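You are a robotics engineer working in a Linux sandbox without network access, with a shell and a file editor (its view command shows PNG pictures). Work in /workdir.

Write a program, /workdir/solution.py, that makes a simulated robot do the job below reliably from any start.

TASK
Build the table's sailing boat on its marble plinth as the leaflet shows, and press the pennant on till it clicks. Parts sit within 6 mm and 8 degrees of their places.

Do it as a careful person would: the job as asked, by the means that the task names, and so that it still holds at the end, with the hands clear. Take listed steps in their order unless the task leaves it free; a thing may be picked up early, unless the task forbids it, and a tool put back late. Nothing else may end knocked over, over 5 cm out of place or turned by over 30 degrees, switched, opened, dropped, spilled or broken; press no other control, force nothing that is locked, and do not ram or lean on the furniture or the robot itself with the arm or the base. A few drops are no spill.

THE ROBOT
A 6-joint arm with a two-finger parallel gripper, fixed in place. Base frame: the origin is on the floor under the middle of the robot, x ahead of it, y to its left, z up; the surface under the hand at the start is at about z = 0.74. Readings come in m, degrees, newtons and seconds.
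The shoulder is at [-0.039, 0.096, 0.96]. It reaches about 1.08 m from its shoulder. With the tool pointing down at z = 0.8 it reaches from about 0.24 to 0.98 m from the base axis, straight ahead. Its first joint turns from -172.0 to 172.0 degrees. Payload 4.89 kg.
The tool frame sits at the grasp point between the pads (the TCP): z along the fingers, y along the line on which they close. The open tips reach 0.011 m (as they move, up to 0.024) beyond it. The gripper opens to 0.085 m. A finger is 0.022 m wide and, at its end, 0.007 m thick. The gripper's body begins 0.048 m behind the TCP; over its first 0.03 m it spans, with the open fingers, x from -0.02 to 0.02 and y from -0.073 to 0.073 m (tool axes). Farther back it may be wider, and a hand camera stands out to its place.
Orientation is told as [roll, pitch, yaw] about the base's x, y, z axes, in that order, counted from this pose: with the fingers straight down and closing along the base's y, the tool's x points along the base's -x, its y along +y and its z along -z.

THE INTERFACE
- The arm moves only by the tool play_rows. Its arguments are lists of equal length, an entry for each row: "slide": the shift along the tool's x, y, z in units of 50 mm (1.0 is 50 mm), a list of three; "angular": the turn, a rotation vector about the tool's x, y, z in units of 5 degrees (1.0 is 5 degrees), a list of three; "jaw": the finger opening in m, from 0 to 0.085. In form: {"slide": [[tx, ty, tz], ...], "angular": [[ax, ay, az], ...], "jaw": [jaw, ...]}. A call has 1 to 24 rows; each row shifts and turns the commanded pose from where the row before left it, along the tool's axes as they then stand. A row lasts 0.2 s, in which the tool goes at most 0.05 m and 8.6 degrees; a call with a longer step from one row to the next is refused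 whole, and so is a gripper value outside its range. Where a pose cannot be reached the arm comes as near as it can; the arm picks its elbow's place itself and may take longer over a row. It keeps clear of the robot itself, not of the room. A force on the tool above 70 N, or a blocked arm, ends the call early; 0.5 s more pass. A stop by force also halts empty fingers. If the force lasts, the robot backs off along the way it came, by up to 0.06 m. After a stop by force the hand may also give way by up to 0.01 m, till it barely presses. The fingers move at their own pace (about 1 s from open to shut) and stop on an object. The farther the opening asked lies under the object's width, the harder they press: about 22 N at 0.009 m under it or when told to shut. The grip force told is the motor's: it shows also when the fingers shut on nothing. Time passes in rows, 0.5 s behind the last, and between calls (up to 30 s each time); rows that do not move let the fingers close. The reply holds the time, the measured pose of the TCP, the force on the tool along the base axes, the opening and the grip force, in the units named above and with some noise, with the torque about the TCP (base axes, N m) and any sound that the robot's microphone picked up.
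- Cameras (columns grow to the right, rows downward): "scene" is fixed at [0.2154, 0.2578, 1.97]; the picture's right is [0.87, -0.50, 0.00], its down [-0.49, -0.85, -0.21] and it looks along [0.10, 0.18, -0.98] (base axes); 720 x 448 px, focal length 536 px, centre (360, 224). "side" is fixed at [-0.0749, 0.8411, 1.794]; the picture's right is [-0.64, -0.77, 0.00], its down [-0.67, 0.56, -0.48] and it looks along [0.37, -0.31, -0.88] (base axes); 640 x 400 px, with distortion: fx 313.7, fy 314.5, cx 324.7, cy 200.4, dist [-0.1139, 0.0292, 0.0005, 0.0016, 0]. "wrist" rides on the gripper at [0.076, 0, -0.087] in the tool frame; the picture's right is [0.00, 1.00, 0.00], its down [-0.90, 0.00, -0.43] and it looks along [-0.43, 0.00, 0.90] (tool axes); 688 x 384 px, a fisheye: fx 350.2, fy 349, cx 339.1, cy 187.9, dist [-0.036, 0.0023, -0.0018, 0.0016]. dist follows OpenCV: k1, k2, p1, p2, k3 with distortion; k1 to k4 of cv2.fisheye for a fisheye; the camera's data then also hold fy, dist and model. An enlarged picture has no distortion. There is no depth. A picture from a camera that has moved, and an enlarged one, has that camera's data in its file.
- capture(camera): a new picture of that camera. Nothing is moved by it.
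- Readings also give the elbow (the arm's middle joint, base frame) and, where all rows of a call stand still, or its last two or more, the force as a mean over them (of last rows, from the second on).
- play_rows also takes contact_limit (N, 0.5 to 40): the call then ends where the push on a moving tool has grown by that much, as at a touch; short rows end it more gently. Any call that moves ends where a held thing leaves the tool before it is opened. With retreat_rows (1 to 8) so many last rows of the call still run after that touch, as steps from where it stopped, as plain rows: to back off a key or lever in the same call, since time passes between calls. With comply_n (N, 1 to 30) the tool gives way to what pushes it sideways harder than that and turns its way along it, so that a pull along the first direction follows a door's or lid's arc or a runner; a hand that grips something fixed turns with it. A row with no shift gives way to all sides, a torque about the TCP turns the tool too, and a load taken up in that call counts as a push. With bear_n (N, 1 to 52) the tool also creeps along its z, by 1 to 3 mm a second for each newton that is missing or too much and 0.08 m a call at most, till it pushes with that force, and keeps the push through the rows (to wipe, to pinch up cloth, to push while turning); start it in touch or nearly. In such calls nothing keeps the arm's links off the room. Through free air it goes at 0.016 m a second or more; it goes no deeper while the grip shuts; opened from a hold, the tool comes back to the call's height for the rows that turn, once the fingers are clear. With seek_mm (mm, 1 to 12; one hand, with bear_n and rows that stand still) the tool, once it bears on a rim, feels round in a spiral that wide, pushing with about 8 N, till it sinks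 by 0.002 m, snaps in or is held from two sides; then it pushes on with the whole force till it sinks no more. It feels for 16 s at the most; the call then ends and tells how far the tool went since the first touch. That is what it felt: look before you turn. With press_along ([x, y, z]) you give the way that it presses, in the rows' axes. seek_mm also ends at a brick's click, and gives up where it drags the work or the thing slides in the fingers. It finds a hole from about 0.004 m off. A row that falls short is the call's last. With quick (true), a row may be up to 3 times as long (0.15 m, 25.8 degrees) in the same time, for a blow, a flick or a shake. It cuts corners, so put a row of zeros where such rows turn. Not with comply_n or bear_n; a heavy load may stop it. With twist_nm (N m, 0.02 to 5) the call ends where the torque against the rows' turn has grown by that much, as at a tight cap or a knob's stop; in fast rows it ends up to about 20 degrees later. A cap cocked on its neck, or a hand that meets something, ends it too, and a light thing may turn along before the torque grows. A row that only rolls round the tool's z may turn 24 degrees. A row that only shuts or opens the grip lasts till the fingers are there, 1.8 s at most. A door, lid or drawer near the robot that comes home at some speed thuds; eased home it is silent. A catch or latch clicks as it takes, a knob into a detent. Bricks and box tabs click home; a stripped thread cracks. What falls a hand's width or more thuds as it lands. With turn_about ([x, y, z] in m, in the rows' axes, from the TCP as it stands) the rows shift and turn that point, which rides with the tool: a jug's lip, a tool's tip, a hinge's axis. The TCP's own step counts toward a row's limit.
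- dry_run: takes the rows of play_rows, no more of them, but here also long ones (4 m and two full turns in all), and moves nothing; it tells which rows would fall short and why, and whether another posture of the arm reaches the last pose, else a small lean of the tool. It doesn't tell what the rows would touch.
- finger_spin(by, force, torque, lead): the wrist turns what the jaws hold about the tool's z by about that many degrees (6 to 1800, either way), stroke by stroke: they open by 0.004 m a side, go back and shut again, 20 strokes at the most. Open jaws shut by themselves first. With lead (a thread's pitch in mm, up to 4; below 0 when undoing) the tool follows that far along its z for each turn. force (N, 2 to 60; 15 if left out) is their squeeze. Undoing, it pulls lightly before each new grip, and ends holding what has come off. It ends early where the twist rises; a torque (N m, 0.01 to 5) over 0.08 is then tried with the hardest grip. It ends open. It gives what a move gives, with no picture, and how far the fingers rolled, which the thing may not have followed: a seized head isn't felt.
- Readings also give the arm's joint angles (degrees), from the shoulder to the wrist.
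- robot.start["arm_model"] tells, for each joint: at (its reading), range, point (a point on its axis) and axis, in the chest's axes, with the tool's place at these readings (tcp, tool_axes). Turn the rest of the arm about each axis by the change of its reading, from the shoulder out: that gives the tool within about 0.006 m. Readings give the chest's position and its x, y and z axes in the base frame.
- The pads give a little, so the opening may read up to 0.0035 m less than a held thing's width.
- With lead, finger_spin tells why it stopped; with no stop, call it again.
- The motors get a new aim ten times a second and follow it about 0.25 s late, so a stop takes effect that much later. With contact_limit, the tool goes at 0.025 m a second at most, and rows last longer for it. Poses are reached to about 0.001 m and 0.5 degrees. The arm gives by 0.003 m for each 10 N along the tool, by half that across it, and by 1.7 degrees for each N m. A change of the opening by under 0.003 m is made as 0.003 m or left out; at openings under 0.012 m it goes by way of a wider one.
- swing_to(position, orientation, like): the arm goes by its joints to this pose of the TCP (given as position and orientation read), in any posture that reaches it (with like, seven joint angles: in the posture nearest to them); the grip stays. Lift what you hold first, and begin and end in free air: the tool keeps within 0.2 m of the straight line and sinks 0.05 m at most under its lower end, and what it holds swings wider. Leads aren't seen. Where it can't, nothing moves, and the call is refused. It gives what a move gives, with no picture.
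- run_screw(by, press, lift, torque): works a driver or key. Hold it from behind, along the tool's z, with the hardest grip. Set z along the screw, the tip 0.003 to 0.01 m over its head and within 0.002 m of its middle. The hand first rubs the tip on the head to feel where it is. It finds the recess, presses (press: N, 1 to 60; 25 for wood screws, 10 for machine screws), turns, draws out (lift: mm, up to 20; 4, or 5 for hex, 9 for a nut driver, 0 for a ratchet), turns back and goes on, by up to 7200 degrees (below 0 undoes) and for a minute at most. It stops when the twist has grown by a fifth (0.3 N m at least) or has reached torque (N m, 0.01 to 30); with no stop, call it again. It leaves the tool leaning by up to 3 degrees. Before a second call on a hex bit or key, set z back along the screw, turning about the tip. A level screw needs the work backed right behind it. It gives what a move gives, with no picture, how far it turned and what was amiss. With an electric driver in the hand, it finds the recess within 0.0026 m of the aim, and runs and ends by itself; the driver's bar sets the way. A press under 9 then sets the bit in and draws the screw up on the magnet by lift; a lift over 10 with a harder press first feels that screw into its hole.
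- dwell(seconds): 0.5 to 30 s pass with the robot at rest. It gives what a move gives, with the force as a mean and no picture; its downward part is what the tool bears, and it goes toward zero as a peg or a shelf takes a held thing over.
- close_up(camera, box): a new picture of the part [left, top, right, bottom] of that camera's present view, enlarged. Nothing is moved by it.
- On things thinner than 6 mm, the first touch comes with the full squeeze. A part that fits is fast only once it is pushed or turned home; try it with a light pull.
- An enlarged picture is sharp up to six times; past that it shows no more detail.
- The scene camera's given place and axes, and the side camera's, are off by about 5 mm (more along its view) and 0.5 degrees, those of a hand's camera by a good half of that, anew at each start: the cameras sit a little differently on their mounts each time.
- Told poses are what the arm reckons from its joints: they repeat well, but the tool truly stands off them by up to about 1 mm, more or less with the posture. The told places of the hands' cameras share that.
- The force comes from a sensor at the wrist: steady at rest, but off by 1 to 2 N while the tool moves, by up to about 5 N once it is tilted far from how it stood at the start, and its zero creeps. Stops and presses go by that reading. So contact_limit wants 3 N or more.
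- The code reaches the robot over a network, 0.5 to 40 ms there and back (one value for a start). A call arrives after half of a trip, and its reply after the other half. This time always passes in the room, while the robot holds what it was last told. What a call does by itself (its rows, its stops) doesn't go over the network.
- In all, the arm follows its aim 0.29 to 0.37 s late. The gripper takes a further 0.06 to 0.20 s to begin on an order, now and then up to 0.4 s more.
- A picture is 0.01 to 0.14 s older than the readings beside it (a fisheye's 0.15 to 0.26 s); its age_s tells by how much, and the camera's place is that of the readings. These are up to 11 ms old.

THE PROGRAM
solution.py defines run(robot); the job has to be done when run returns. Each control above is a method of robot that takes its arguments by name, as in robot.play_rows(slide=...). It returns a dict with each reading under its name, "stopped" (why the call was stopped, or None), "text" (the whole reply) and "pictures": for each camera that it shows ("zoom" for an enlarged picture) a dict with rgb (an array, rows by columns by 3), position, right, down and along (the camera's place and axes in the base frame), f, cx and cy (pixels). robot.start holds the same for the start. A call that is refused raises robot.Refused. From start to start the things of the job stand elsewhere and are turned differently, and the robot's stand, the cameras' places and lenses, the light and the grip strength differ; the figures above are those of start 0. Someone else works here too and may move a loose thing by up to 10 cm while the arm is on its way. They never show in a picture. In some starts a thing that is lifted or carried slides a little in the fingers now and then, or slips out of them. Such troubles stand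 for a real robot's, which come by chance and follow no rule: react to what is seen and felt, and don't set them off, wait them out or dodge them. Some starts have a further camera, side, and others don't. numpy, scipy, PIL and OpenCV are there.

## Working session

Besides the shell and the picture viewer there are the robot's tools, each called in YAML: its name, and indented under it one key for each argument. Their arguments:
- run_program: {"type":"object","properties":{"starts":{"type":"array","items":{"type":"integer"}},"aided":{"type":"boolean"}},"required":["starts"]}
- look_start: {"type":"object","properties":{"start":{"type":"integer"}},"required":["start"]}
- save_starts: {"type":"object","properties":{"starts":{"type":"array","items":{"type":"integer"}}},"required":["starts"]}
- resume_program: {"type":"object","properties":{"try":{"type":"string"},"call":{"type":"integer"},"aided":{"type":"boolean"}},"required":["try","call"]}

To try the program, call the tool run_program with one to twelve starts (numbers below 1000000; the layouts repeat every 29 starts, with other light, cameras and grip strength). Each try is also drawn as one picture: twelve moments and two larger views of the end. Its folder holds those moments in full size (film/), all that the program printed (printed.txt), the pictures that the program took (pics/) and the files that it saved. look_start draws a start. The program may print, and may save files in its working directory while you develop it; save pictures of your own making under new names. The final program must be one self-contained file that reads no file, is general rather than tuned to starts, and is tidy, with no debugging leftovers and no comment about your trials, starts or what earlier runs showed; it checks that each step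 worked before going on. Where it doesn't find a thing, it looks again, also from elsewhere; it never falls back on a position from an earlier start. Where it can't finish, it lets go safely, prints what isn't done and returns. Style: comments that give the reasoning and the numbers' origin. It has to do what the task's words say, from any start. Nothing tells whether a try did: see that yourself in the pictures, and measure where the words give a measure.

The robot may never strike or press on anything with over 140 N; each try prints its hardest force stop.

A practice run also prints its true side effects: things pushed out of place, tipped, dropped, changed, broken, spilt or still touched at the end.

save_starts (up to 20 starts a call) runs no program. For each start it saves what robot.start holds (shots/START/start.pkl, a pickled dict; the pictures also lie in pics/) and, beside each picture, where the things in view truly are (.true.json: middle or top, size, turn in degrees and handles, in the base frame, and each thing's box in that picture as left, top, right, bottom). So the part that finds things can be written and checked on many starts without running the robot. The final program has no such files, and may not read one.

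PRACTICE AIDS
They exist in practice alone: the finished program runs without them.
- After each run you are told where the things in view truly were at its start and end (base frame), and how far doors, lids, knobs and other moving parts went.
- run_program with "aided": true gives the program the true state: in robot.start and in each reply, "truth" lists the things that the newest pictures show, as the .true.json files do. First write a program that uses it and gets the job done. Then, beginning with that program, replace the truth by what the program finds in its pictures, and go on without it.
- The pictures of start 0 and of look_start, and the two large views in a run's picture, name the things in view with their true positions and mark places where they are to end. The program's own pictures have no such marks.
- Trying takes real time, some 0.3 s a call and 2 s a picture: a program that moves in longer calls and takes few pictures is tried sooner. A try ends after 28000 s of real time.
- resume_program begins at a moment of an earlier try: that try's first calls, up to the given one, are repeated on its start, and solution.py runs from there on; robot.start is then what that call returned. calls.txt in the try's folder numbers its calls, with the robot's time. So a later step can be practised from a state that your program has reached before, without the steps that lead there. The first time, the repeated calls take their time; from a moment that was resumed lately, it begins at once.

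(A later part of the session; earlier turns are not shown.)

```bash
cd /workdir && awk '/look_into_block/{f=1} f' runs/013_start0/printed.txt | cut -c1-170 | head -330
```

```text
[  3     4]  look_into_block
[  6    15]   fit#16 sail block q=0.79 moved [-0.57  1.65  0.62] [-0.01 -0.01 -2.95]
[  6    15]  presence mizz -0.48/1.0, main -0.48/1.0, mizz -0.42/1.0, main -0.52/1.0, jib -0.59/1.0, penn -0.36/1.0, jib 0.32/1.0, penn 0.26/1.0, jib 0.32/1.0, penn 0.26/
[  6    15]  look_into_block
[  9    20]   fit#17 sail block q=0.85 moved [-0.45 -1.37  0.37] [-0.01 -0.    1.54] err [-4.18 -1.7   0.39]
[  9    20]  presence mizz 0.05/1.0, main 0.37/1.0, mizz -0.62/1.0, main -0.30/1.0, jib -0.52/1.0, penn -0.23/1.0, jib -0.35/1.0, penn -0.38/1.0, mizz 0.05/1.0, main 0.37
[  9    20]  identify plinth
[ 12    24]   fit#18 plinth q=0.97 moved [-0.51  1.73  0.09] [-0.09 -0.01  2.99] err [-4.3   1.73  0.09]
[ 12    24]   presence plin 0.60/1.0
[ 12    24]   fit#19 plinth q=0.96 moved [ 0.51 -2.12  0.1 ] [0.09 0.01 3.  ] err [-4.03  2.    0.1 ]
[ 12    24]   presence plin 0.60/1.0
[ 12    24]   fit#20 plinth q=0.02 moved [0.33 0.75 0.  ] [ 0.1   0.   -1.31] err [ 1.92 12.78  0.  ]
[ 12    24]   presence plin 0.17/1.0
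[ 12    24]   fit#21 plinth q=0.02 moved [-0.18 -0.93 -0.  ] [-0.08  0.12 -1.3 ] err [ 1.79 13.02 -0.  ]
[ 12    24]   presence plin 0.17/1.0
[ 12    24]   fit#22 plinth q=0.01 moved [-0.74  0.98 -0.02] [-0.   -0.   -0.54] err [ 2.2   7.12 -0.02]
[ 12    24]  presence plin 0.09/1.0
[ 12    24]  identify -> True
[ 12    24]  calibrate_wrist
[ 25    46]   calibrate [-1.92  2.51  1.93] [-0.12 -0.03  0.19] body [ 3.84  1.   -0.15] [ 0.    0.03 -0.19] 0.91
[ 25    46]   fit#23 plinth q=0.92 moved [ 0. -0.  0.] [0.   0.01 0.01] err [-0.86 -0.29 -0.06]
[ 25    46]   fit#24 plinth q=0.87 moved [-0. -0. -0.] [-0.   -0.01  0.01] err [-0.58 -0.01 -0.06]
[ 25    46]  fit#25 fittings block q=0.95 moved [1.74 3.89 0.3 ] [ 0.01  0.05 -0.19] err [-0.73 -0.01 -4.07]
[ 25    46]  fit#26 jib q=0.27 moved [-0.03 -0.14 -0.3 ] [-0.46  0.49  1.43] err [ 2.   -1.45  1.37]
[ 25    46]  fit#27 pennant q=0.86 moved [-0.11  0.02 -0.09] [ 0.37 -0.24 -0.19] err [-0.76  0.11  0.69]
[ 25    46]  fit#28 sail block q=0.93 moved [1.67 3.95 0.17] [-0.04 -0.03 -0.19] err [-0.57  0.62  0.56]
[ 25    46]  fit#29 mizzen q=0.92 moved [-0.72 -0.81 -0.74] [-0.39 -1.02 -0.  ] err [-0.7  -0.14 -0.18]
[ 25    46]  fit#30 main sail q=0.92 moved [-0.49 -0.99  0.35] [-0.05 -2.25  0.  ] err [-0.57 -0.51  0.95]
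[ 25    46]  calibrate [-2.44 -1.59  5.08] [-0.06  0.14  0.13] body [ 0. -0. -0.] [-0. -0.  0.] 0.76
[ 25    46]  fit#31 leaflet q=0.95 moved [-3.63 -4.18  0.  ] [ 0.  -0.  -1.5] err [ 1.77  0.55 -0.5 ]
[ 25    46]  fit#32 leaflet q=0.07 moved [-0.55  1.    0.  ] [-0.   -0.    1.19] err [24.21  6.72 -0.5 ]
[ 25    46]  fit#33 leaflet q=0.07 moved [-1.84 -0.46  0.  ] [-0.   -0.   -0.48] err [20.3  24.12 -0.5 ]
[ 25    46]  presence leaf 0.68/0.9, leaf 0.56/0.8, leaf 0.59/0.8
[ 25    46]  fit#34 hull q=0.90 moved [ 0.55  3.24 -0.  ] [ 0.   -0.   -0.11] err [ 0.53  0.64 -0.  ]
[ 25    46]  fit#35 hull q=0.72 moved [17.14 -1.15 -0.  ] [-0.    0.   -0.12] err [ 31.1  -41.66  -0.  ]
[ 25    46]  fit#36 hull q=0.41 moved [-4.99  1.82  3.72] [ 0.    0.16 -0.07] err [ 6.84  2.69 -1.65]
[ 25    46]  presence hull 0.62/1.0, hull 0.47/1.0, hull 0.32/1.0
[ 25    46]  find hull
[ 25    46]   fit#37 hull q=0.90 moved [ 0.55  3.24 -0.  ] [ 0.   -0.   -0.11] err [ 0.53  0.64 -0.  ]
[ 25    46]   fit#38 hull q=0.72 moved [17.14 -1.15 -0.  ] [-0.    0.   -0.12] err [ 31.1  -41.66  -0.  ]
[ 25    46]   fit#39 hull q=0.41 moved [-4.99  1.82  3.72] [ 0.    0.16 -0.07] err [ 6.84  2.69 -1.65]
[ 25    46]   presence hull 0.62/1.0, hull 0.47/1.0, hull 0.32/1.0
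[ 25    46]   identify hull
[ 28    63]    fit#40 hull q=0.97 moved [ 0.25  0.22 -0.07] [ 0.27  0.08 -0.28] err [ 0.17  0.66 -0.07]
[ 28    63]    presence hull 0.61/1.0
[ 28    63]    fit#41 hull q=0.54 moved [12.04 -0.33 -0.01] [-0.33 -0.13 -0.25] err [ 30.54 -41.57  -0.01]
[ 28    63]    presence hull 0.46/1.0
[ 28    63]    fit#42 hull q=0.17 moved [-0.39  0.45  1.05] [ 0.18 -0.5   0.41] err [10.24  3.13 -1.66]
[ 28    63]    presence hull 0.36/1.0
[ 28    63]    fit#43 hull q=0.15 moved [-0.02  0.05 -0.12] [ 0.06 -1.78 -0.82] err [ 20.   -10.86  -1.65]
[ 28    63]    presence hull 0.30/1.0
[ 28    63]    fit#44 hull q=0.19 moved [ 0.39 -3.85 -0.  ] [-0.19 -0.04  3.49] err [-23.03  39.61  -0.  ]
[ 28    63]   presence hull 0.31/0.9
[ 28    63]   identify -> True
[ 28    63]  find cabin
[ 28    63]   identify cabin
[ 31    71]    fit#45 cabin q=0.93 moved [-1.25 -3.02 -0.03] [ 0.08  0.27 -4.35] err [-1.04  0.44  0.12]
[ 31    71]    presence cabi 0.66/1.0
[ 31    71]    fit#46 cabin q=0.82 moved [ 1.14 -0.47  0.28] [-0.09 -0.37 -4.34] err [-1.04  0.44  0.17]
[ 31    71]    presence cabi 0.66/1.0
[ 31    71]    fit#47 cabin q=0.76 moved [ 1.01  0.43 -0.27] [-0.09  0.33  4.34] err [-1.04  0.44  0.17]
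[ 31    71]    presence cabi 0.66/1.0
[ 31    71]    fit#48 cabin q=0.80 moved [-1.15  3.05  0.03] [ 0.08 -0.3   4.35] err [-1.04  0.44  0.12]
[ 31    71]    presence cabi 0.66/1.0
[ 31    71]    fit#49 cabin q=0.07 moved [-1.38  0.03 -1.36] [0.08 1.64 0.04] err [-2.94  0.61  8.  ]
[ 31    71]   presence cabi 0.46/1.0
[ 31    71]   identify -> True
[ 31    71]  find lifebuoy
[ 31    71]   identify lifebuoy
[ 35    81]    fit#50 lifebuoy q=0.96 moved [ 0.15 -0.28  0.3 ] [ 0.36 -0.23 -2.35] err [0.05 0.17 0.47]
[ 35    81]    presence life 0.38/1.0
[ 35    81]    fit#51 lifebuoy q=0.96 moved [0.29 0.14 0.31] [ 0.22  0.32 -2.36] err [0.05 0.17 0.47]
[ 35    81]    presence life 0.38/1.0
[ 35    81]    fit#52 lifebuoy q=0.96 moved [-0.28 -0.15  0.29] [-0.21 -0.35 -2.35] err [0.05 0.18 0.46]
[ 35    81]    presence life 0.38/1.0
[ 35    81]    fit#53 lifebuoy q=0.96 moved [-0.14  0.28  0.3 ] [-0.37  0.19 -2.35] err [0.04 0.17 0.47]
[ 35    81]    presence life 0.38/1.0
[ 35    81]    fit#54 lifebuoy q=0.45 moved [-0.31 -0.03  0.19] [-0.65 -0.28 -1.02] err [0.05 0.19 0.36]
[ 35    81]   presence life 0.12/1.0
[ 35    81]   identify -> True
[ 35    81]  find rudder
[ 35    81]   identify rudder
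[ 38    88]    fit#55 rudder q=0.79 moved [ 0.22  0.03 -1.91] [2.52 6.61 1.14] err [-0.64  0.4  -0.8 ]
[ 38    88]    presence rudd 0.58/1.0
[ 38    88]    fit#56 rudder q=0.16 moved [-0.26 -0.01  0.01] [-0.1  -0.01  1.43] err [-10.1   -3.66  15.5 ]
[ 38    88]    presence rudd 0.38/1.0
[ 38    88]    fit#57 rudder q=0.13 moved [0.21 1.97 1.13] [-3.14 -0.01  0.55] err [-9.79 -6.43 19.13]
[ 38    88]    presence rudd 0.25/1.0
[ 38    88]    fit#58 rudder q=0.15 moved [-0.48  0.14  1.49] [ 0.03 -2.1   0.18] err [ 2.24  0.26 -0.73]
[ 38    88]    presence rudd 0.22/1.0
[ 38    88]    fit#59 rudder q=0.20 moved [-3.64 -0.51  4.18] [  0.11 -15.95  -1.78] err [ 0.07 -1.59 -0.74]
[ 38    88]   presence rudd 0.47/1.0
[ 38    88]   identify -> True
[ 38    88]  find wheel
[ 38    88]   identify wheel
[ 41    96]    fit#60 wheel q=0.94 moved [-0.07  0.37 -0.27] [ 1.33  0.05 -0.17] err [ 0.08  0.67 -0.02]
[ 41    96]    presence whee 0.49/1.0
[ 41    96]    fit#61 wheel q=0.29 moved [-0.12  0.66  0.55] [1.4  0.08 0.35] err [ 1.04  3.53 -0.49]
[ 41    96]    presence whee 0.42/1.0
[ 41    96]    fit#62 wheel q=0.36 moved [ 0.37 -0.7  -2.35] [ 0.06  0.39 -0.55] err [-0.53 -0.19  4.13]
[ 41    96]    presence whee 0.37/1.0
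[ 41    96]    fit#63 wheel q=0.19 moved [ 1.35  0.42 -0.84] [ 0.5  -3.21 -0.84] err [-0.87  1.02  4.11]
[ 41    96]    presence whee 0.30/1.0
[ 41    96]    fit#64 wheel q=0.13 moved [ 0.42  0.15 -0.33] [-0.04  0.52  0.04] err [6.65 0.37 4.11]
[ 41    96]   presence whee 0.14/1.0
[ 41    96]   identify -> True
[ 41    96] build hull
[ 41    96]  refresh
[ 42    96]  presence plin 0.67/1.0, asse 0.69/0.6, asse 0.75/1.0, hull 0.65/1.0, cabi 0.66/1.0, life 0.00/0.0, rudd 0.55/1.0, whee 0.00/0.0
[ 42    96]  pick hull
[ 42    96]   route
[ 42    96]   route -> plinth w 0.058 tcp [-12.     0.    -3.08] z [ 0.  0. -1.] 0.0s
[ 45   103]   fit#65 hull q=0.95 moved [0.13 0.07 0.05] [-0.03 -0.01  0.06] err [ 0.03  0.73 -0.03]
[ 47   106]   . 8 5 [334.7 715.  794.8] F [0.9, -0.1, 0.0] w 0.0704 
[ 48   108]   . 6 5 [334.4 714.7 782.4] F [0.5, 0.1, 0.5] w 0.0704 
[ 53   114]  show hull
[ 57   125]   fit#66 hull q=0.86 moved [-0.38 -0.29 -2.32] [-0.14  3.88 -0.54] err [-0.34  0.3   0.54]
[ 57   125]  show -> True
[ 57   125]  take_aim hull
[ 60   129]   fit#67 hull q=0.92 moved [ 0.06  0.14 -0.09] [-0.11 -0.23  0.22] err [-0.31  0.36  0.68]
[ 60   129]   fit#68 plinth q=0.86 moved [-0.    0.03  0.02] [ 0.  0. -0.] err [-0.84 -0.27 -0.04]
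[ 60   129]  take_aim -> True
[ 60   129]  lower hull (0, 0)
[ 65   135]   . 8 3.5 [427.1 428.8 829.7] F [0.5, -0.2, -1.6] w 0.0575 stopped in row 8: the force on the tool changed by as much as was asked; the commanded pose now lie
[ 66   136]  lower -> False
[ 67   138]  take_aim hull
[ 70   140]   fit#69 hull q=0.92 moved [-0.08  0.05 -0.47] [-0.12  0.25 -0.07] err [-0.12 -0.17  0.67]
[ 70   140]   fit#70 plinth q=0.87 moved [-0.   -0.12 -0.11] [-0.    0.   -0.02] err [-0.93 -0.36 -0.15]
[ 70   140]  take_aim -> True
[ 70   140]  lower hull (0, 0)
[ 75   146]   . 8 3.5 [427.5 429.1 829.4] F [0.3, -0.3, -1.9] w 0.0575 stopped in row 8: the force on the tool changed by as much as was asked; the commanded pose now lie
[ 76   146]  lower -> False
[ 77   148]  take_aim hull
[ 80   150]   fit#71 hull q=0.91 moved [ 0.15 -0.18 -0.2 ] [-0.04  0.46  0.07] err [-0.31  0.5   0.47]
[ 80   150]   fit#72 plinth q=0.88 moved [0.   0.08 0.05] [ 0. -0.  0.] err [-0.87 -0.3  -0.1 ]
[ 80   150]  take_aim -> True
[ 80   150]  lower hull (1, 0)
[ 85   156]   . 7 3.5 [427.3 428.  830.7] F [0.4, -0.5, -1.5] w 0.0575 stopped in row 6: the force on the tool changed by as much as was asked; the commanded pose now lie
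[ 86   156]  lower -> False
[ 87   158]  take_aim hull
[ 90   160]   fit#73 hull q=0.91 moved [ 0.06 -0.18 -0.27] [-0.03  0.51 -0.03] err [-0.79 -0.45  0.3 ]
[ 90   160]  take_aim -> False
[ 90   160]  show hull
[ 93   164]   fit#74 hull q=0.88 moved [ 0.18 -0.15 -3.69] [-0.56  2.63  0.14] err [-0.27 -0.01 -0.11]
[ 93   164]  show -> True
[ 93   164]  take_aim hull
[ 96   169]   fit#75 hull q=0.93 moved [ 0.19 -0.08 -0.27] [-0.11  0.12  0.  ] err [-0.7  -0.19 -0.46]
[ 96   169]   fit#76 plinth q=0.91 moved [-0.   -0.07 -0.16] [-0.  0. -0.] err [-0.92 -0.35 -0.26]
[ 96   169]  take_aim -> True
[ 96   169]  lower hull (-1, 0)
[101   175]   . 7 3.5 [426.3 429.7 830.1] F [0.1, -1.0, -1.6] w 0.0575 
[102   176]   . 5 10 [426.5 429.7 820.2] F [-0.1, -1.0, -1.6] w 0.0575 
[103   178]   . 4 6 [426.6 429.7 818.2] F [-1.0, -1.4, 3.3] w 0.0575 
[103   178]  lower -> True
[103   178]  release hull
[107   182]   fit#77 hull q=0.94 moved [-0.78 -0.38  0.12] [0.02 0.09 0.03] err [-0.81 -0.68 -0.14]
[107   182]  measure hull (60, 240)
[114   195]   fit#78 hull q=0.71 moved [-0.05  0.48  0.09] [-0.12 -0.09  0.01] err [-0.51 -0.35 -0.05]
[114   195]  measure -> True
[114   195] DONE hull [-0.84  0.1   0.22] [-0.1  -0.01  0.04] cpu 29 pics 25
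[114   195] build cabin
[114   195]  refresh
[115   195]  presence asse 0.56/1.0, asse 0.70/1.0, asse 0.35/0.0, cabi 0.66/1.0, life 0.37/1.0, rudd 0.55/0.8, whee 0.42/1.0
[115   195]  pick cabin
[115   195]   route
[115   195]   route -> hull w 0.036 tcp [-23.     0.    27.61] z [ 0.  0. -1.] 0.0s
[119   204]   fit#79 cabin q=0.93 moved [0.01 0.1  0.24] [-0.06 -0.08 -0.02] err [-1.01  0.56  0.33]
[121   207]   . 8 5 [786.6  46.1 779.1] F [-0.1, 0.2, 0.8] w 0.0481 
[122   209]   . 6 5 [786.3  46.4 767.2] F [0.2, -0.2, 0.9] w 0.0481 
[128   215]  show cabin
[131   221]   fit#80 cabin q=0.95 moved [-0.67 -0.01 -0.57] [-0.34 -0.05 -0.01] err [-0.33  0.38  0.61]
[131   221]  show -> True
[131   221]  take_aim cabin
[134   224]   fit#81 cabin q=0.94 moved [-0.11 -0.07 -0.27] [-0.01  0.13  0.  ] err [-0.63  0.6   0.59]
[134   224]   fit#82 hull q=0.90 moved [-0.12 -0.03 -0.13] [ 0.   -0.02 -0.02] err [-0.62 -0.29 -0.17]
[134   224]  take_aim -> True
[134   224]  lower cabin (0, 0)
[139   230]   . 8 3.5 [429.7 424.8 852.1] F [0.3, 0.0, 0.2] w 0.0361 
[140   231]   . 3 10 [429.6 424.6 846.5] F [0.0, -0.4, 0.2] w 0.0361 
[141   232]   . 4 6 [429.7 424.5 844.4] F [-0.3, -1.0, 3.2] w 0.0361 
[141   232]  lower -> True
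[141   232]  release cabin
[145   237]   fit#83 cabin q=0.94 moved [ 0.57 -0.25  0.03] [0.18 0.17 0.19] err [-0.32  0.06 -0.07]
[145   237] DONE cabin [ 0.57 -0.25  0.03] [0.18 0.17 0.19] cpu 30 pics 30
[145   237] build lifebuoy
[145   237]  refresh
[146   237]  presence asse 0.62/0.1, asse 0.71/1.0, asse 0.75/0.7, life 0.38/1.0, rudd 0.54/1.0, whee 0.42/1.0
[146   237]  pick lifebuoy
[146   237]   route
[146   237]   route -> hull w 0.036 tcp [-0.   -0.   25.91] z [ 0.  0. -1.] 0.1s
[147   243]   aim off [2.08 0.2 ] [ 83.2  54.5  58.  112.9  90.1  25.7]
[149   244]   fit#84 lifebuoy q=0.95 moved [ 0.16 -0.04  0.42] [0.08 0.07 0.01] err [-0.13  0.14  0.89]
[150   245]   aim off [2.4  0.18] [ 83.2  54.5  58.1 112.9  90.1  25.7]
[151   247]   . 8 5 [ 22.6 820.4 776.6] F [-0.2, -0.4, 0.6] w 0.0481 
[152   249]   . 7 5 [ 22.6 820.4 764.7] F [0.3, -0.3, 0.4] w 0.0481 
[155   251]   aim off [2.01 0.33] [ 83.3  57.8  59.5 118.1  90.3  25.8]
[158   255]   aim off [2.2  0.25] [ 83.2  56.5  58.7 115.4  90.1  25.7]
[158   255]  show lifebuoy
[162   263]   fit#85 lifebuoy q=0.88 moved [-1.91 -0.88  0.4 ] [0.32 0.11 8.16] err [0.31 0.   1.  ]
[162   263]  show -> True
[162   263]  take_aim lifebuoy
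[165   265]   fit#86 lifebuoy q=0.88 moved [ 0.    0.15 -0.07] [ 0.01  0.1  -0.01] err [ 0.56 -0.14  1.34]
[165   265]   fit#87 hull q=0.90 moved [ 0.14  0.26 -0.08] [-0. -0.  0.] err [-0.33 -0.2  -0.25]
[165   265]  take_aim -> True
[165   265]  lower lifebuoy (0, 0)
[170   272]   . 8 3.5 [485.7 370.9 852.8] F [-0.1, 0.0, 0.4] w 0.0331 
[171   273]   . 5 10 [485.4 370.1 843.7] F [-0.3, -0.3, 0.3] w 0.0331 
[172   275]   . 4 6 [485.3 370.3 842.9] F [0.0, -0.2, 0.8] w 0.0331 stopped in row 4: the force on the tool changed by as much as was asked; the commanded pose now lies o
[173   276]  lower -> True
[173   276]  release lifebuoy
[177   280]   fit#88 lifebuoy q=0.84 moved [-0.59 -0.72  1.67] [0.23 0.06 0.05] err [0.11 0.08 0.71]
[177   280] DONE lifebuoy [-0.59 -0.72  1.67] [0.23 0.06 0.05] cpu 32 pics 35
[177   280] build wheel
[177   280]  refresh
[178   280]  presence asse 0.60/0.5, asse 0.71/1.0, asse 0.71/0.2, rudd 0.00/0.0, whee 0.42/1.0
[178   280]  pick wheel
[178   280]   route
[178   280]   route -> fittings block w 0.033 tcp [-19.43   0.    35.29] z [ 0.5   0.   -0.87] 3.4s
[179   290]   . 24  [201.1 652.  981.8] F [-1.2, 4.3, 2.3] w 0.0455 
[180   292]   . 10  [122.7 687.5 789.8] F [-0.9, 5.5, 2.4] w 0.0455 
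[181   293]   . 0  [122.7 687.3 790.1] F [-0.9, 5.3, 2.7] w 0.0455 mean force: [-1.0, 5.25, 2.55]
[182   293]   fit#89 wheel q=0.91 moved [0.11 0.61 0.94] [-0.08  0.05 -0.01] err [ 0.84  1.5  -0.14]
[183   294]   . 1  [123.4 688.5 789.1] F [-1.2, 5.2, 2.5] w 0.0455 
[184   296]   . 8 5 [ 91.8 680.3 770.8] F [-0.9, 5.0, 2.3] w 0.0455 
[185   298]   . 7 5 [ 81.3 677.8 764.7] F [-1.2, 5.4, 2.7] w 0.0455 
[186   299]   . 1  [ 81.5 677.7 764.8] F [-1.2, 5.2, 2.6] w 0.0455 mean force: [-0.99, 5.27, 2.65]
[187   300]   . 1  [ 81.4 677.7 764.8] F [-1.1, 5.4, 2.4] w 0.0455 
[188   301]   . 1  [ 81.4 677.9 765.5] F [-1.2, 5.4, 2.8] w 0.0455 
[189   302]   . 1  [ 81.6 677.8 765.5] F [-1.2, 5.2, 2.7] w 0.0455 
[190   303]   . 1  [ 81.  678.2 765.4] F [-1.2, 5.9, 2.7] w 0.0315 mean force: [-1.09, 5.44, 2.79]
[191   305]   . 5  [ 80.5 677.4 785.4] F [-1.2, 5.6, 1.8] w 0.0315 
[191   305]  show wheel
[195   313]   fit#90 wheel q=0.19 moved [-0.9  -0.06  0.59] [-0.15  0.41  0.32] err [1.44 3.23 0.54]
[195   313]   fit#91 wheel q=0.71 moved [-1.29 -4.84  0.76] [-12.28   2.25   2.22] err [-0.23  0.88  0.56]
[195   313]   fit#92 wheel q=0.04 moved [ 0.39 -0.43  0.25] [-1.25 -0.99  1.34] err [ 2.2   2.46 -7.86]
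[195   313]   fit#93 wheel q=0.18 moved [ 2.42  0.02 -1.3 ] [-0.6   0.2   1.33] err [ 7.56 -0.56  2.81]
[195   313]   fit#94 wheel q=0.06 moved [ 2.26 -0.12 -0.13] [-0.68 -2.48  1.05] err [ 6.78 -0.21 -4.3 ]
[195   313]   fit#95 wheel q=0.49 moved [ 4.49 -4.47  3.76] [-11.98  -9.1    2.25] err [ 0.12  0.94 -0.25]
[195   313]   fit#96 wheel q=0.05 moved [ 0.64 -0.55  1.34] [-0.93 -1.81  0.06] err [-1.24  4.51 -9.37]
[195   313]   fit#97 wheel q=0.19 moved [-1.57 -0.25 -2.9 ] [-1.93  3.2   2.33] err [ 8.61 -1.32  6.44]
[195   313]   fit#98 wheel q=0.15 moved [-1.38 -1.13  0.64] [-2.06  1.34  0.48] err [ 6.41 -0.88  1.23]
[195   313]   fit#99 wheel q=0.09 moved [-1.56 -0.83  2.14] [-2.11 -1.97  0.44] err [-7.71  8.57 -1.06]
[195   313]   fit#100 wheel q=0.05 moved [-0.12  0.39 -1.07] [ 0.81 -0.2  -0.25] err [ -7.62   9.42 -12.62]
[195   313]  show -> True
[195   313]  take_aim wheel
[198   316]   fit#101 wheel q=0.78 moved [-0.07  0.02 -0.05] [-0.23 -0.01  0.  ] err [-0.27  0.02  1.06]
[198   316]   fit#102 fittings block q=0.77 moved [-0.54 -0.59 -0.86] [ 0.01 -0.01 -0.01] err [-1.51 -0.21 -4.93]
[198   316]  take_aim -> True
[198   316]  lower wheel (0, 0)
[200   320]   . 7 3.5 [532.9 199.6 822.4] F [0.2, -2.1, 0.5] w 0.0313 
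[201   322]   . 8 10 [533.  199.3 807.3] F [0.0, -2.8, 0.9] w 0.0313 
[202   324]   . 5 6 [533.  199.6 804.1] F [-0.8, -2.9, 5.4] w 0.0308 
[202   324]  lower -> True
[202   324]  release wheel
[206   328]   fit#103 wheel q=0.00 moved [0.09 0.03 0.12] [-0.05 -0.74 -1.21] err [-0.68  0.41  0.43]
[206   328]   measure wheel (90, 210) 0.008
[212   338]    fit#104 wheel q=0.93 moved [ 0.4  -0.32  0.25] [-0.12 -0.77 -1.4 ] err [-0.6  -0.03  0.56]
[212   338]   measure -> True
[212   338]  refresh
[213   338]  presence asse 0.58/1.0, asse 0.71/1.0, asse 0.00/0.0, rudd 0.55/1.0
[213   338]  pick wheel
[213   338]   route
[213   338]   route -> hull w 0.033 tcp [-8.    0.   31.42] z [ 0.  0. -1.] 0.1s
[216   342]   fit#105 wheel q=0.94 moved [-0.03  0.01  0.58] [ 0.06  0.03 -0.1 ] err [-0.63 -0.01  1.14]
[218   345]   . 8 5 [543.7 196.  814. ] F [-0.3, -0.1, 0.9] w 0.0453 
[219   347]   . 6 5 [543.9 195.5 802.2] F [-0.5, -0.2, 0.6] w 0.0453 
[225   354]  show wheel
[228   359]   fit#106 wheel q=0.78 moved [ 0.89  0.03 -0.74] [1.19 0.4  0.85] err [-0.64  0.2   0.3 ]
[228   359]  show -> True
[228   359]  take_aim wheel
[231   361]   fit#107 wheel q=0.43 moved [-0.05  0.05  0.12] [-0.04 -0.1  -0.  ] err [-0.38 -0.31 -0.03]
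[231   361]  take_aim -> False
[231   361]  show wheel
[234   364]   fit#108 wheel q=0.78 moved [-0.53  0.15  0.07] [0.03 0.03 0.03] err [-1.15 -0.23  0.42]
[234   364]  show -> True
[234   364]  take_aim wheel
[237   366]   fit#109 wheel q=0.50 moved [ 0.15  0.17 -0.12] [ 0.09 -0.    0.16] err [-0.44 -0.32  0.6 ]
[237   366]   fit#110 hull q=0.91 moved [-0.05 -0.75  0.08] [0.   0.01 0.03] err [-0.9  -0.69 -0.17]
[237   366]  take_aim -> True
[237   366]  lower wheel (0, 0)
[242   372]   . 7 3.5 [380.  475.6 866. ] F [-0.3, 0.1, 0.4] w 0.0315 
[243   375]   . 8 10 [380.  475.5 851.2] F [-0.8, 0.1, 0.3] w 0.0315 
[244   376]   . 5 6 [380.1 475.4 848.3] F [-1.3, -0.5, 4.5] w 0.0315 
[244   376]  lower -> True
[244   376]  release wheel
[248   380]   fit#111 wheel q=0.52 moved [-0.18 -0.5   0.9 ] [ 0.23 -0.56 -0.15] err [-0.7  -0.24  0.97]
[248   380] DONE wheel [-0.18 -0.5   0.9 ] [ 0.23 -0.56 -0.15] cpu 40 pics 49
[248   380] build rudder
[248   380]  refresh
[249   380]  presence asse 0.00/0.0, asse 0.71/0.8, asse 0.74/1.0, rudd 0.56/1.0
[249   380]  pick rudder
[249   380]   route
[249   380]   route -> None w 0.042 tcp [-13.    19.7   14.69] z [ 0.   -0.77 -0.64] 1.4s
[253   394]   fit#112 rudder q=0.64 moved [0.42 0.44 0.7 ] [-0.01  0.29 -0.26] err [-1.03 -0.36 -0.23]
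[255   397]   . 8 5 [651.8 357.7 775.8] F [0.7, -1.7, 0.6] w 0.0545 
[256   399]   . 7 5 [657.6 361.3 766.8] F [0.5, -2.1, 0.9] w 0.0545 
[258   400]   aim off [2.15 0.14] [ 15.9  44.6 111.9 191.6  77.9 162.7]
[262   406]  show rudder
[263   411]   . 24  [492.   27.7 977.3] F [-0.6, 4.2, 2.4] w 0.0421 
[264   413]   . 4  [479.4  31.  811.3] F [-0.9, 5.0, 3.0] w 0.0421 
[265   414]   . 0  [479.5  31.2 811.5] F [-0.9, 5.0, 2.7] w 0.0421 mean force: [-0.94, 5.09, 2.69]
[266   414]   fit#113 rudder q=0.59 moved [-0.23 -3.78 -2.05] [-5.09 -0.03 -0.81] err [-0.26 -0.01 -0.49]
[266   414]   fit#114 rudder q=0.59 moved [-0.23 -3.79 -2.05] [-5.13 -0.02 -0.86] err [-0.26 -0.01 -0.49]
[266   414]   fit#115 rudder q=0.59 moved [-0.23 -3.77  5.69] [-5.15 -0.02 -0.86] err [-0.26 -0.01 -0.5 ]
[266   414]   fit#116 rudder q=0.59 moved [-0.23 -0.95 -5.45] [ 9.81  0.09 -0.86] err [-0.25 -0.01 -0.5 ]
[266   414]   fit#117 rudder q=0.59 moved [-0.23 -2.92  2.04] [ 9.77  0.09 -0.86] err [-0.24 -0.01 -0.5 ]
[266   414]   fit#118 rudder q=0.59 moved [-0.23 -5.66  1.96] [-20.08  -0.13  -0.85] err [-0.27 -0.01 -0.49]
[266   414]   fit#119 rudder q=0.59 moved [-0.23 -3.63  9.43] [-20.08  -0.13  -0.85] err [-0.27 -0.01 -0.49]
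[266   414]   fit#120 rudder q=0.12 moved [-0.21  6.57  3.13] [3.47 0.97 1.18] err [ 5.34 -2.33  8.81]
[266   414]   fit#121 rudder q=0.57 moved [-0.44  1.76 -0.97] [24.36 -0.25 -0.21] err [ 1.42  0.21 -0.64]
[266   414]   fit#122 rudder q=0.48 moved [ -0.26 -11.02  10.66] [-21.54  -0.17  -0.09] err [-3.85  0.03 -0.66]
[266   414]   fit#123 rudder q=0.29 moved [-0.59 -5.25 14.67] [-18.24  -1.62  -1.2 ] err [-0.54  0.54 -1.88]
[266   414]  show -> True
[266   414]  take_aim rudder
[267   416]   . 1  [481.5  30.  796.1] F [-1.0, 4.3, 2.1] w 0.0421 
[267   416]   aim off [2.1  0.19] [-14.2  33.3 102.3  89.2  90.5 159. ]
[268   416]   . 0  [481.4  30.  796.1] F [-0.9, 4.3, 2.2] w 0.0421 mean force: [-0.92, 4.5, 2.2]
[269   416]   fit#124 rudder q=0.65 moved [0.4  0.04 0.27] [-0.18 -0.21  0.48] err [-0.39 -0.35  0.2 ]
[269   416]  take_aim -> True
[269   416]  lower rudder (0, 0)
[270   418]   . 3  [481.   31.  786.5] F [-0.7, 4.3, 1.8] w 0.0421 
[271   419]   . 1  [479.7  29.9 786.6] F [-0.4, 4.6, 1.8] w 0.0421 
[272   420]   . 5 3.5 [479.7  29.6 784.2] F [-0.5, 4.5, 2.4] w 0.0421 stopped in row 5: the force on the tool changed by as much as was asked; the commanded pose now lies
[273   421]   . 1  [479.7  29.6 784.2] F [-0.2, 4.6, 2.5] w 0.0421 
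[273   421]  lower -> True
[273   421]  release rudder
[274   422]   . 1  [479.7  29.6 784.2] F [-0.2, 4.7, 2.1] w 0.0541 mean force: [-0.48, 4.62, 2.01]
[276   425]   . 0  [514.5  21.2 818.8] F [-0.9, 4.3, 2.4] w 0.0541 mean force: [-0.9, 4.12, 1.91]
[277   425]   fit#125 rudder q=0.78 moved [-1.17  0.39  0.37] [-0.25 -2.1  -0.21] err [ 0.24 -0.22 -0.54]
[277   425]  refresh
```

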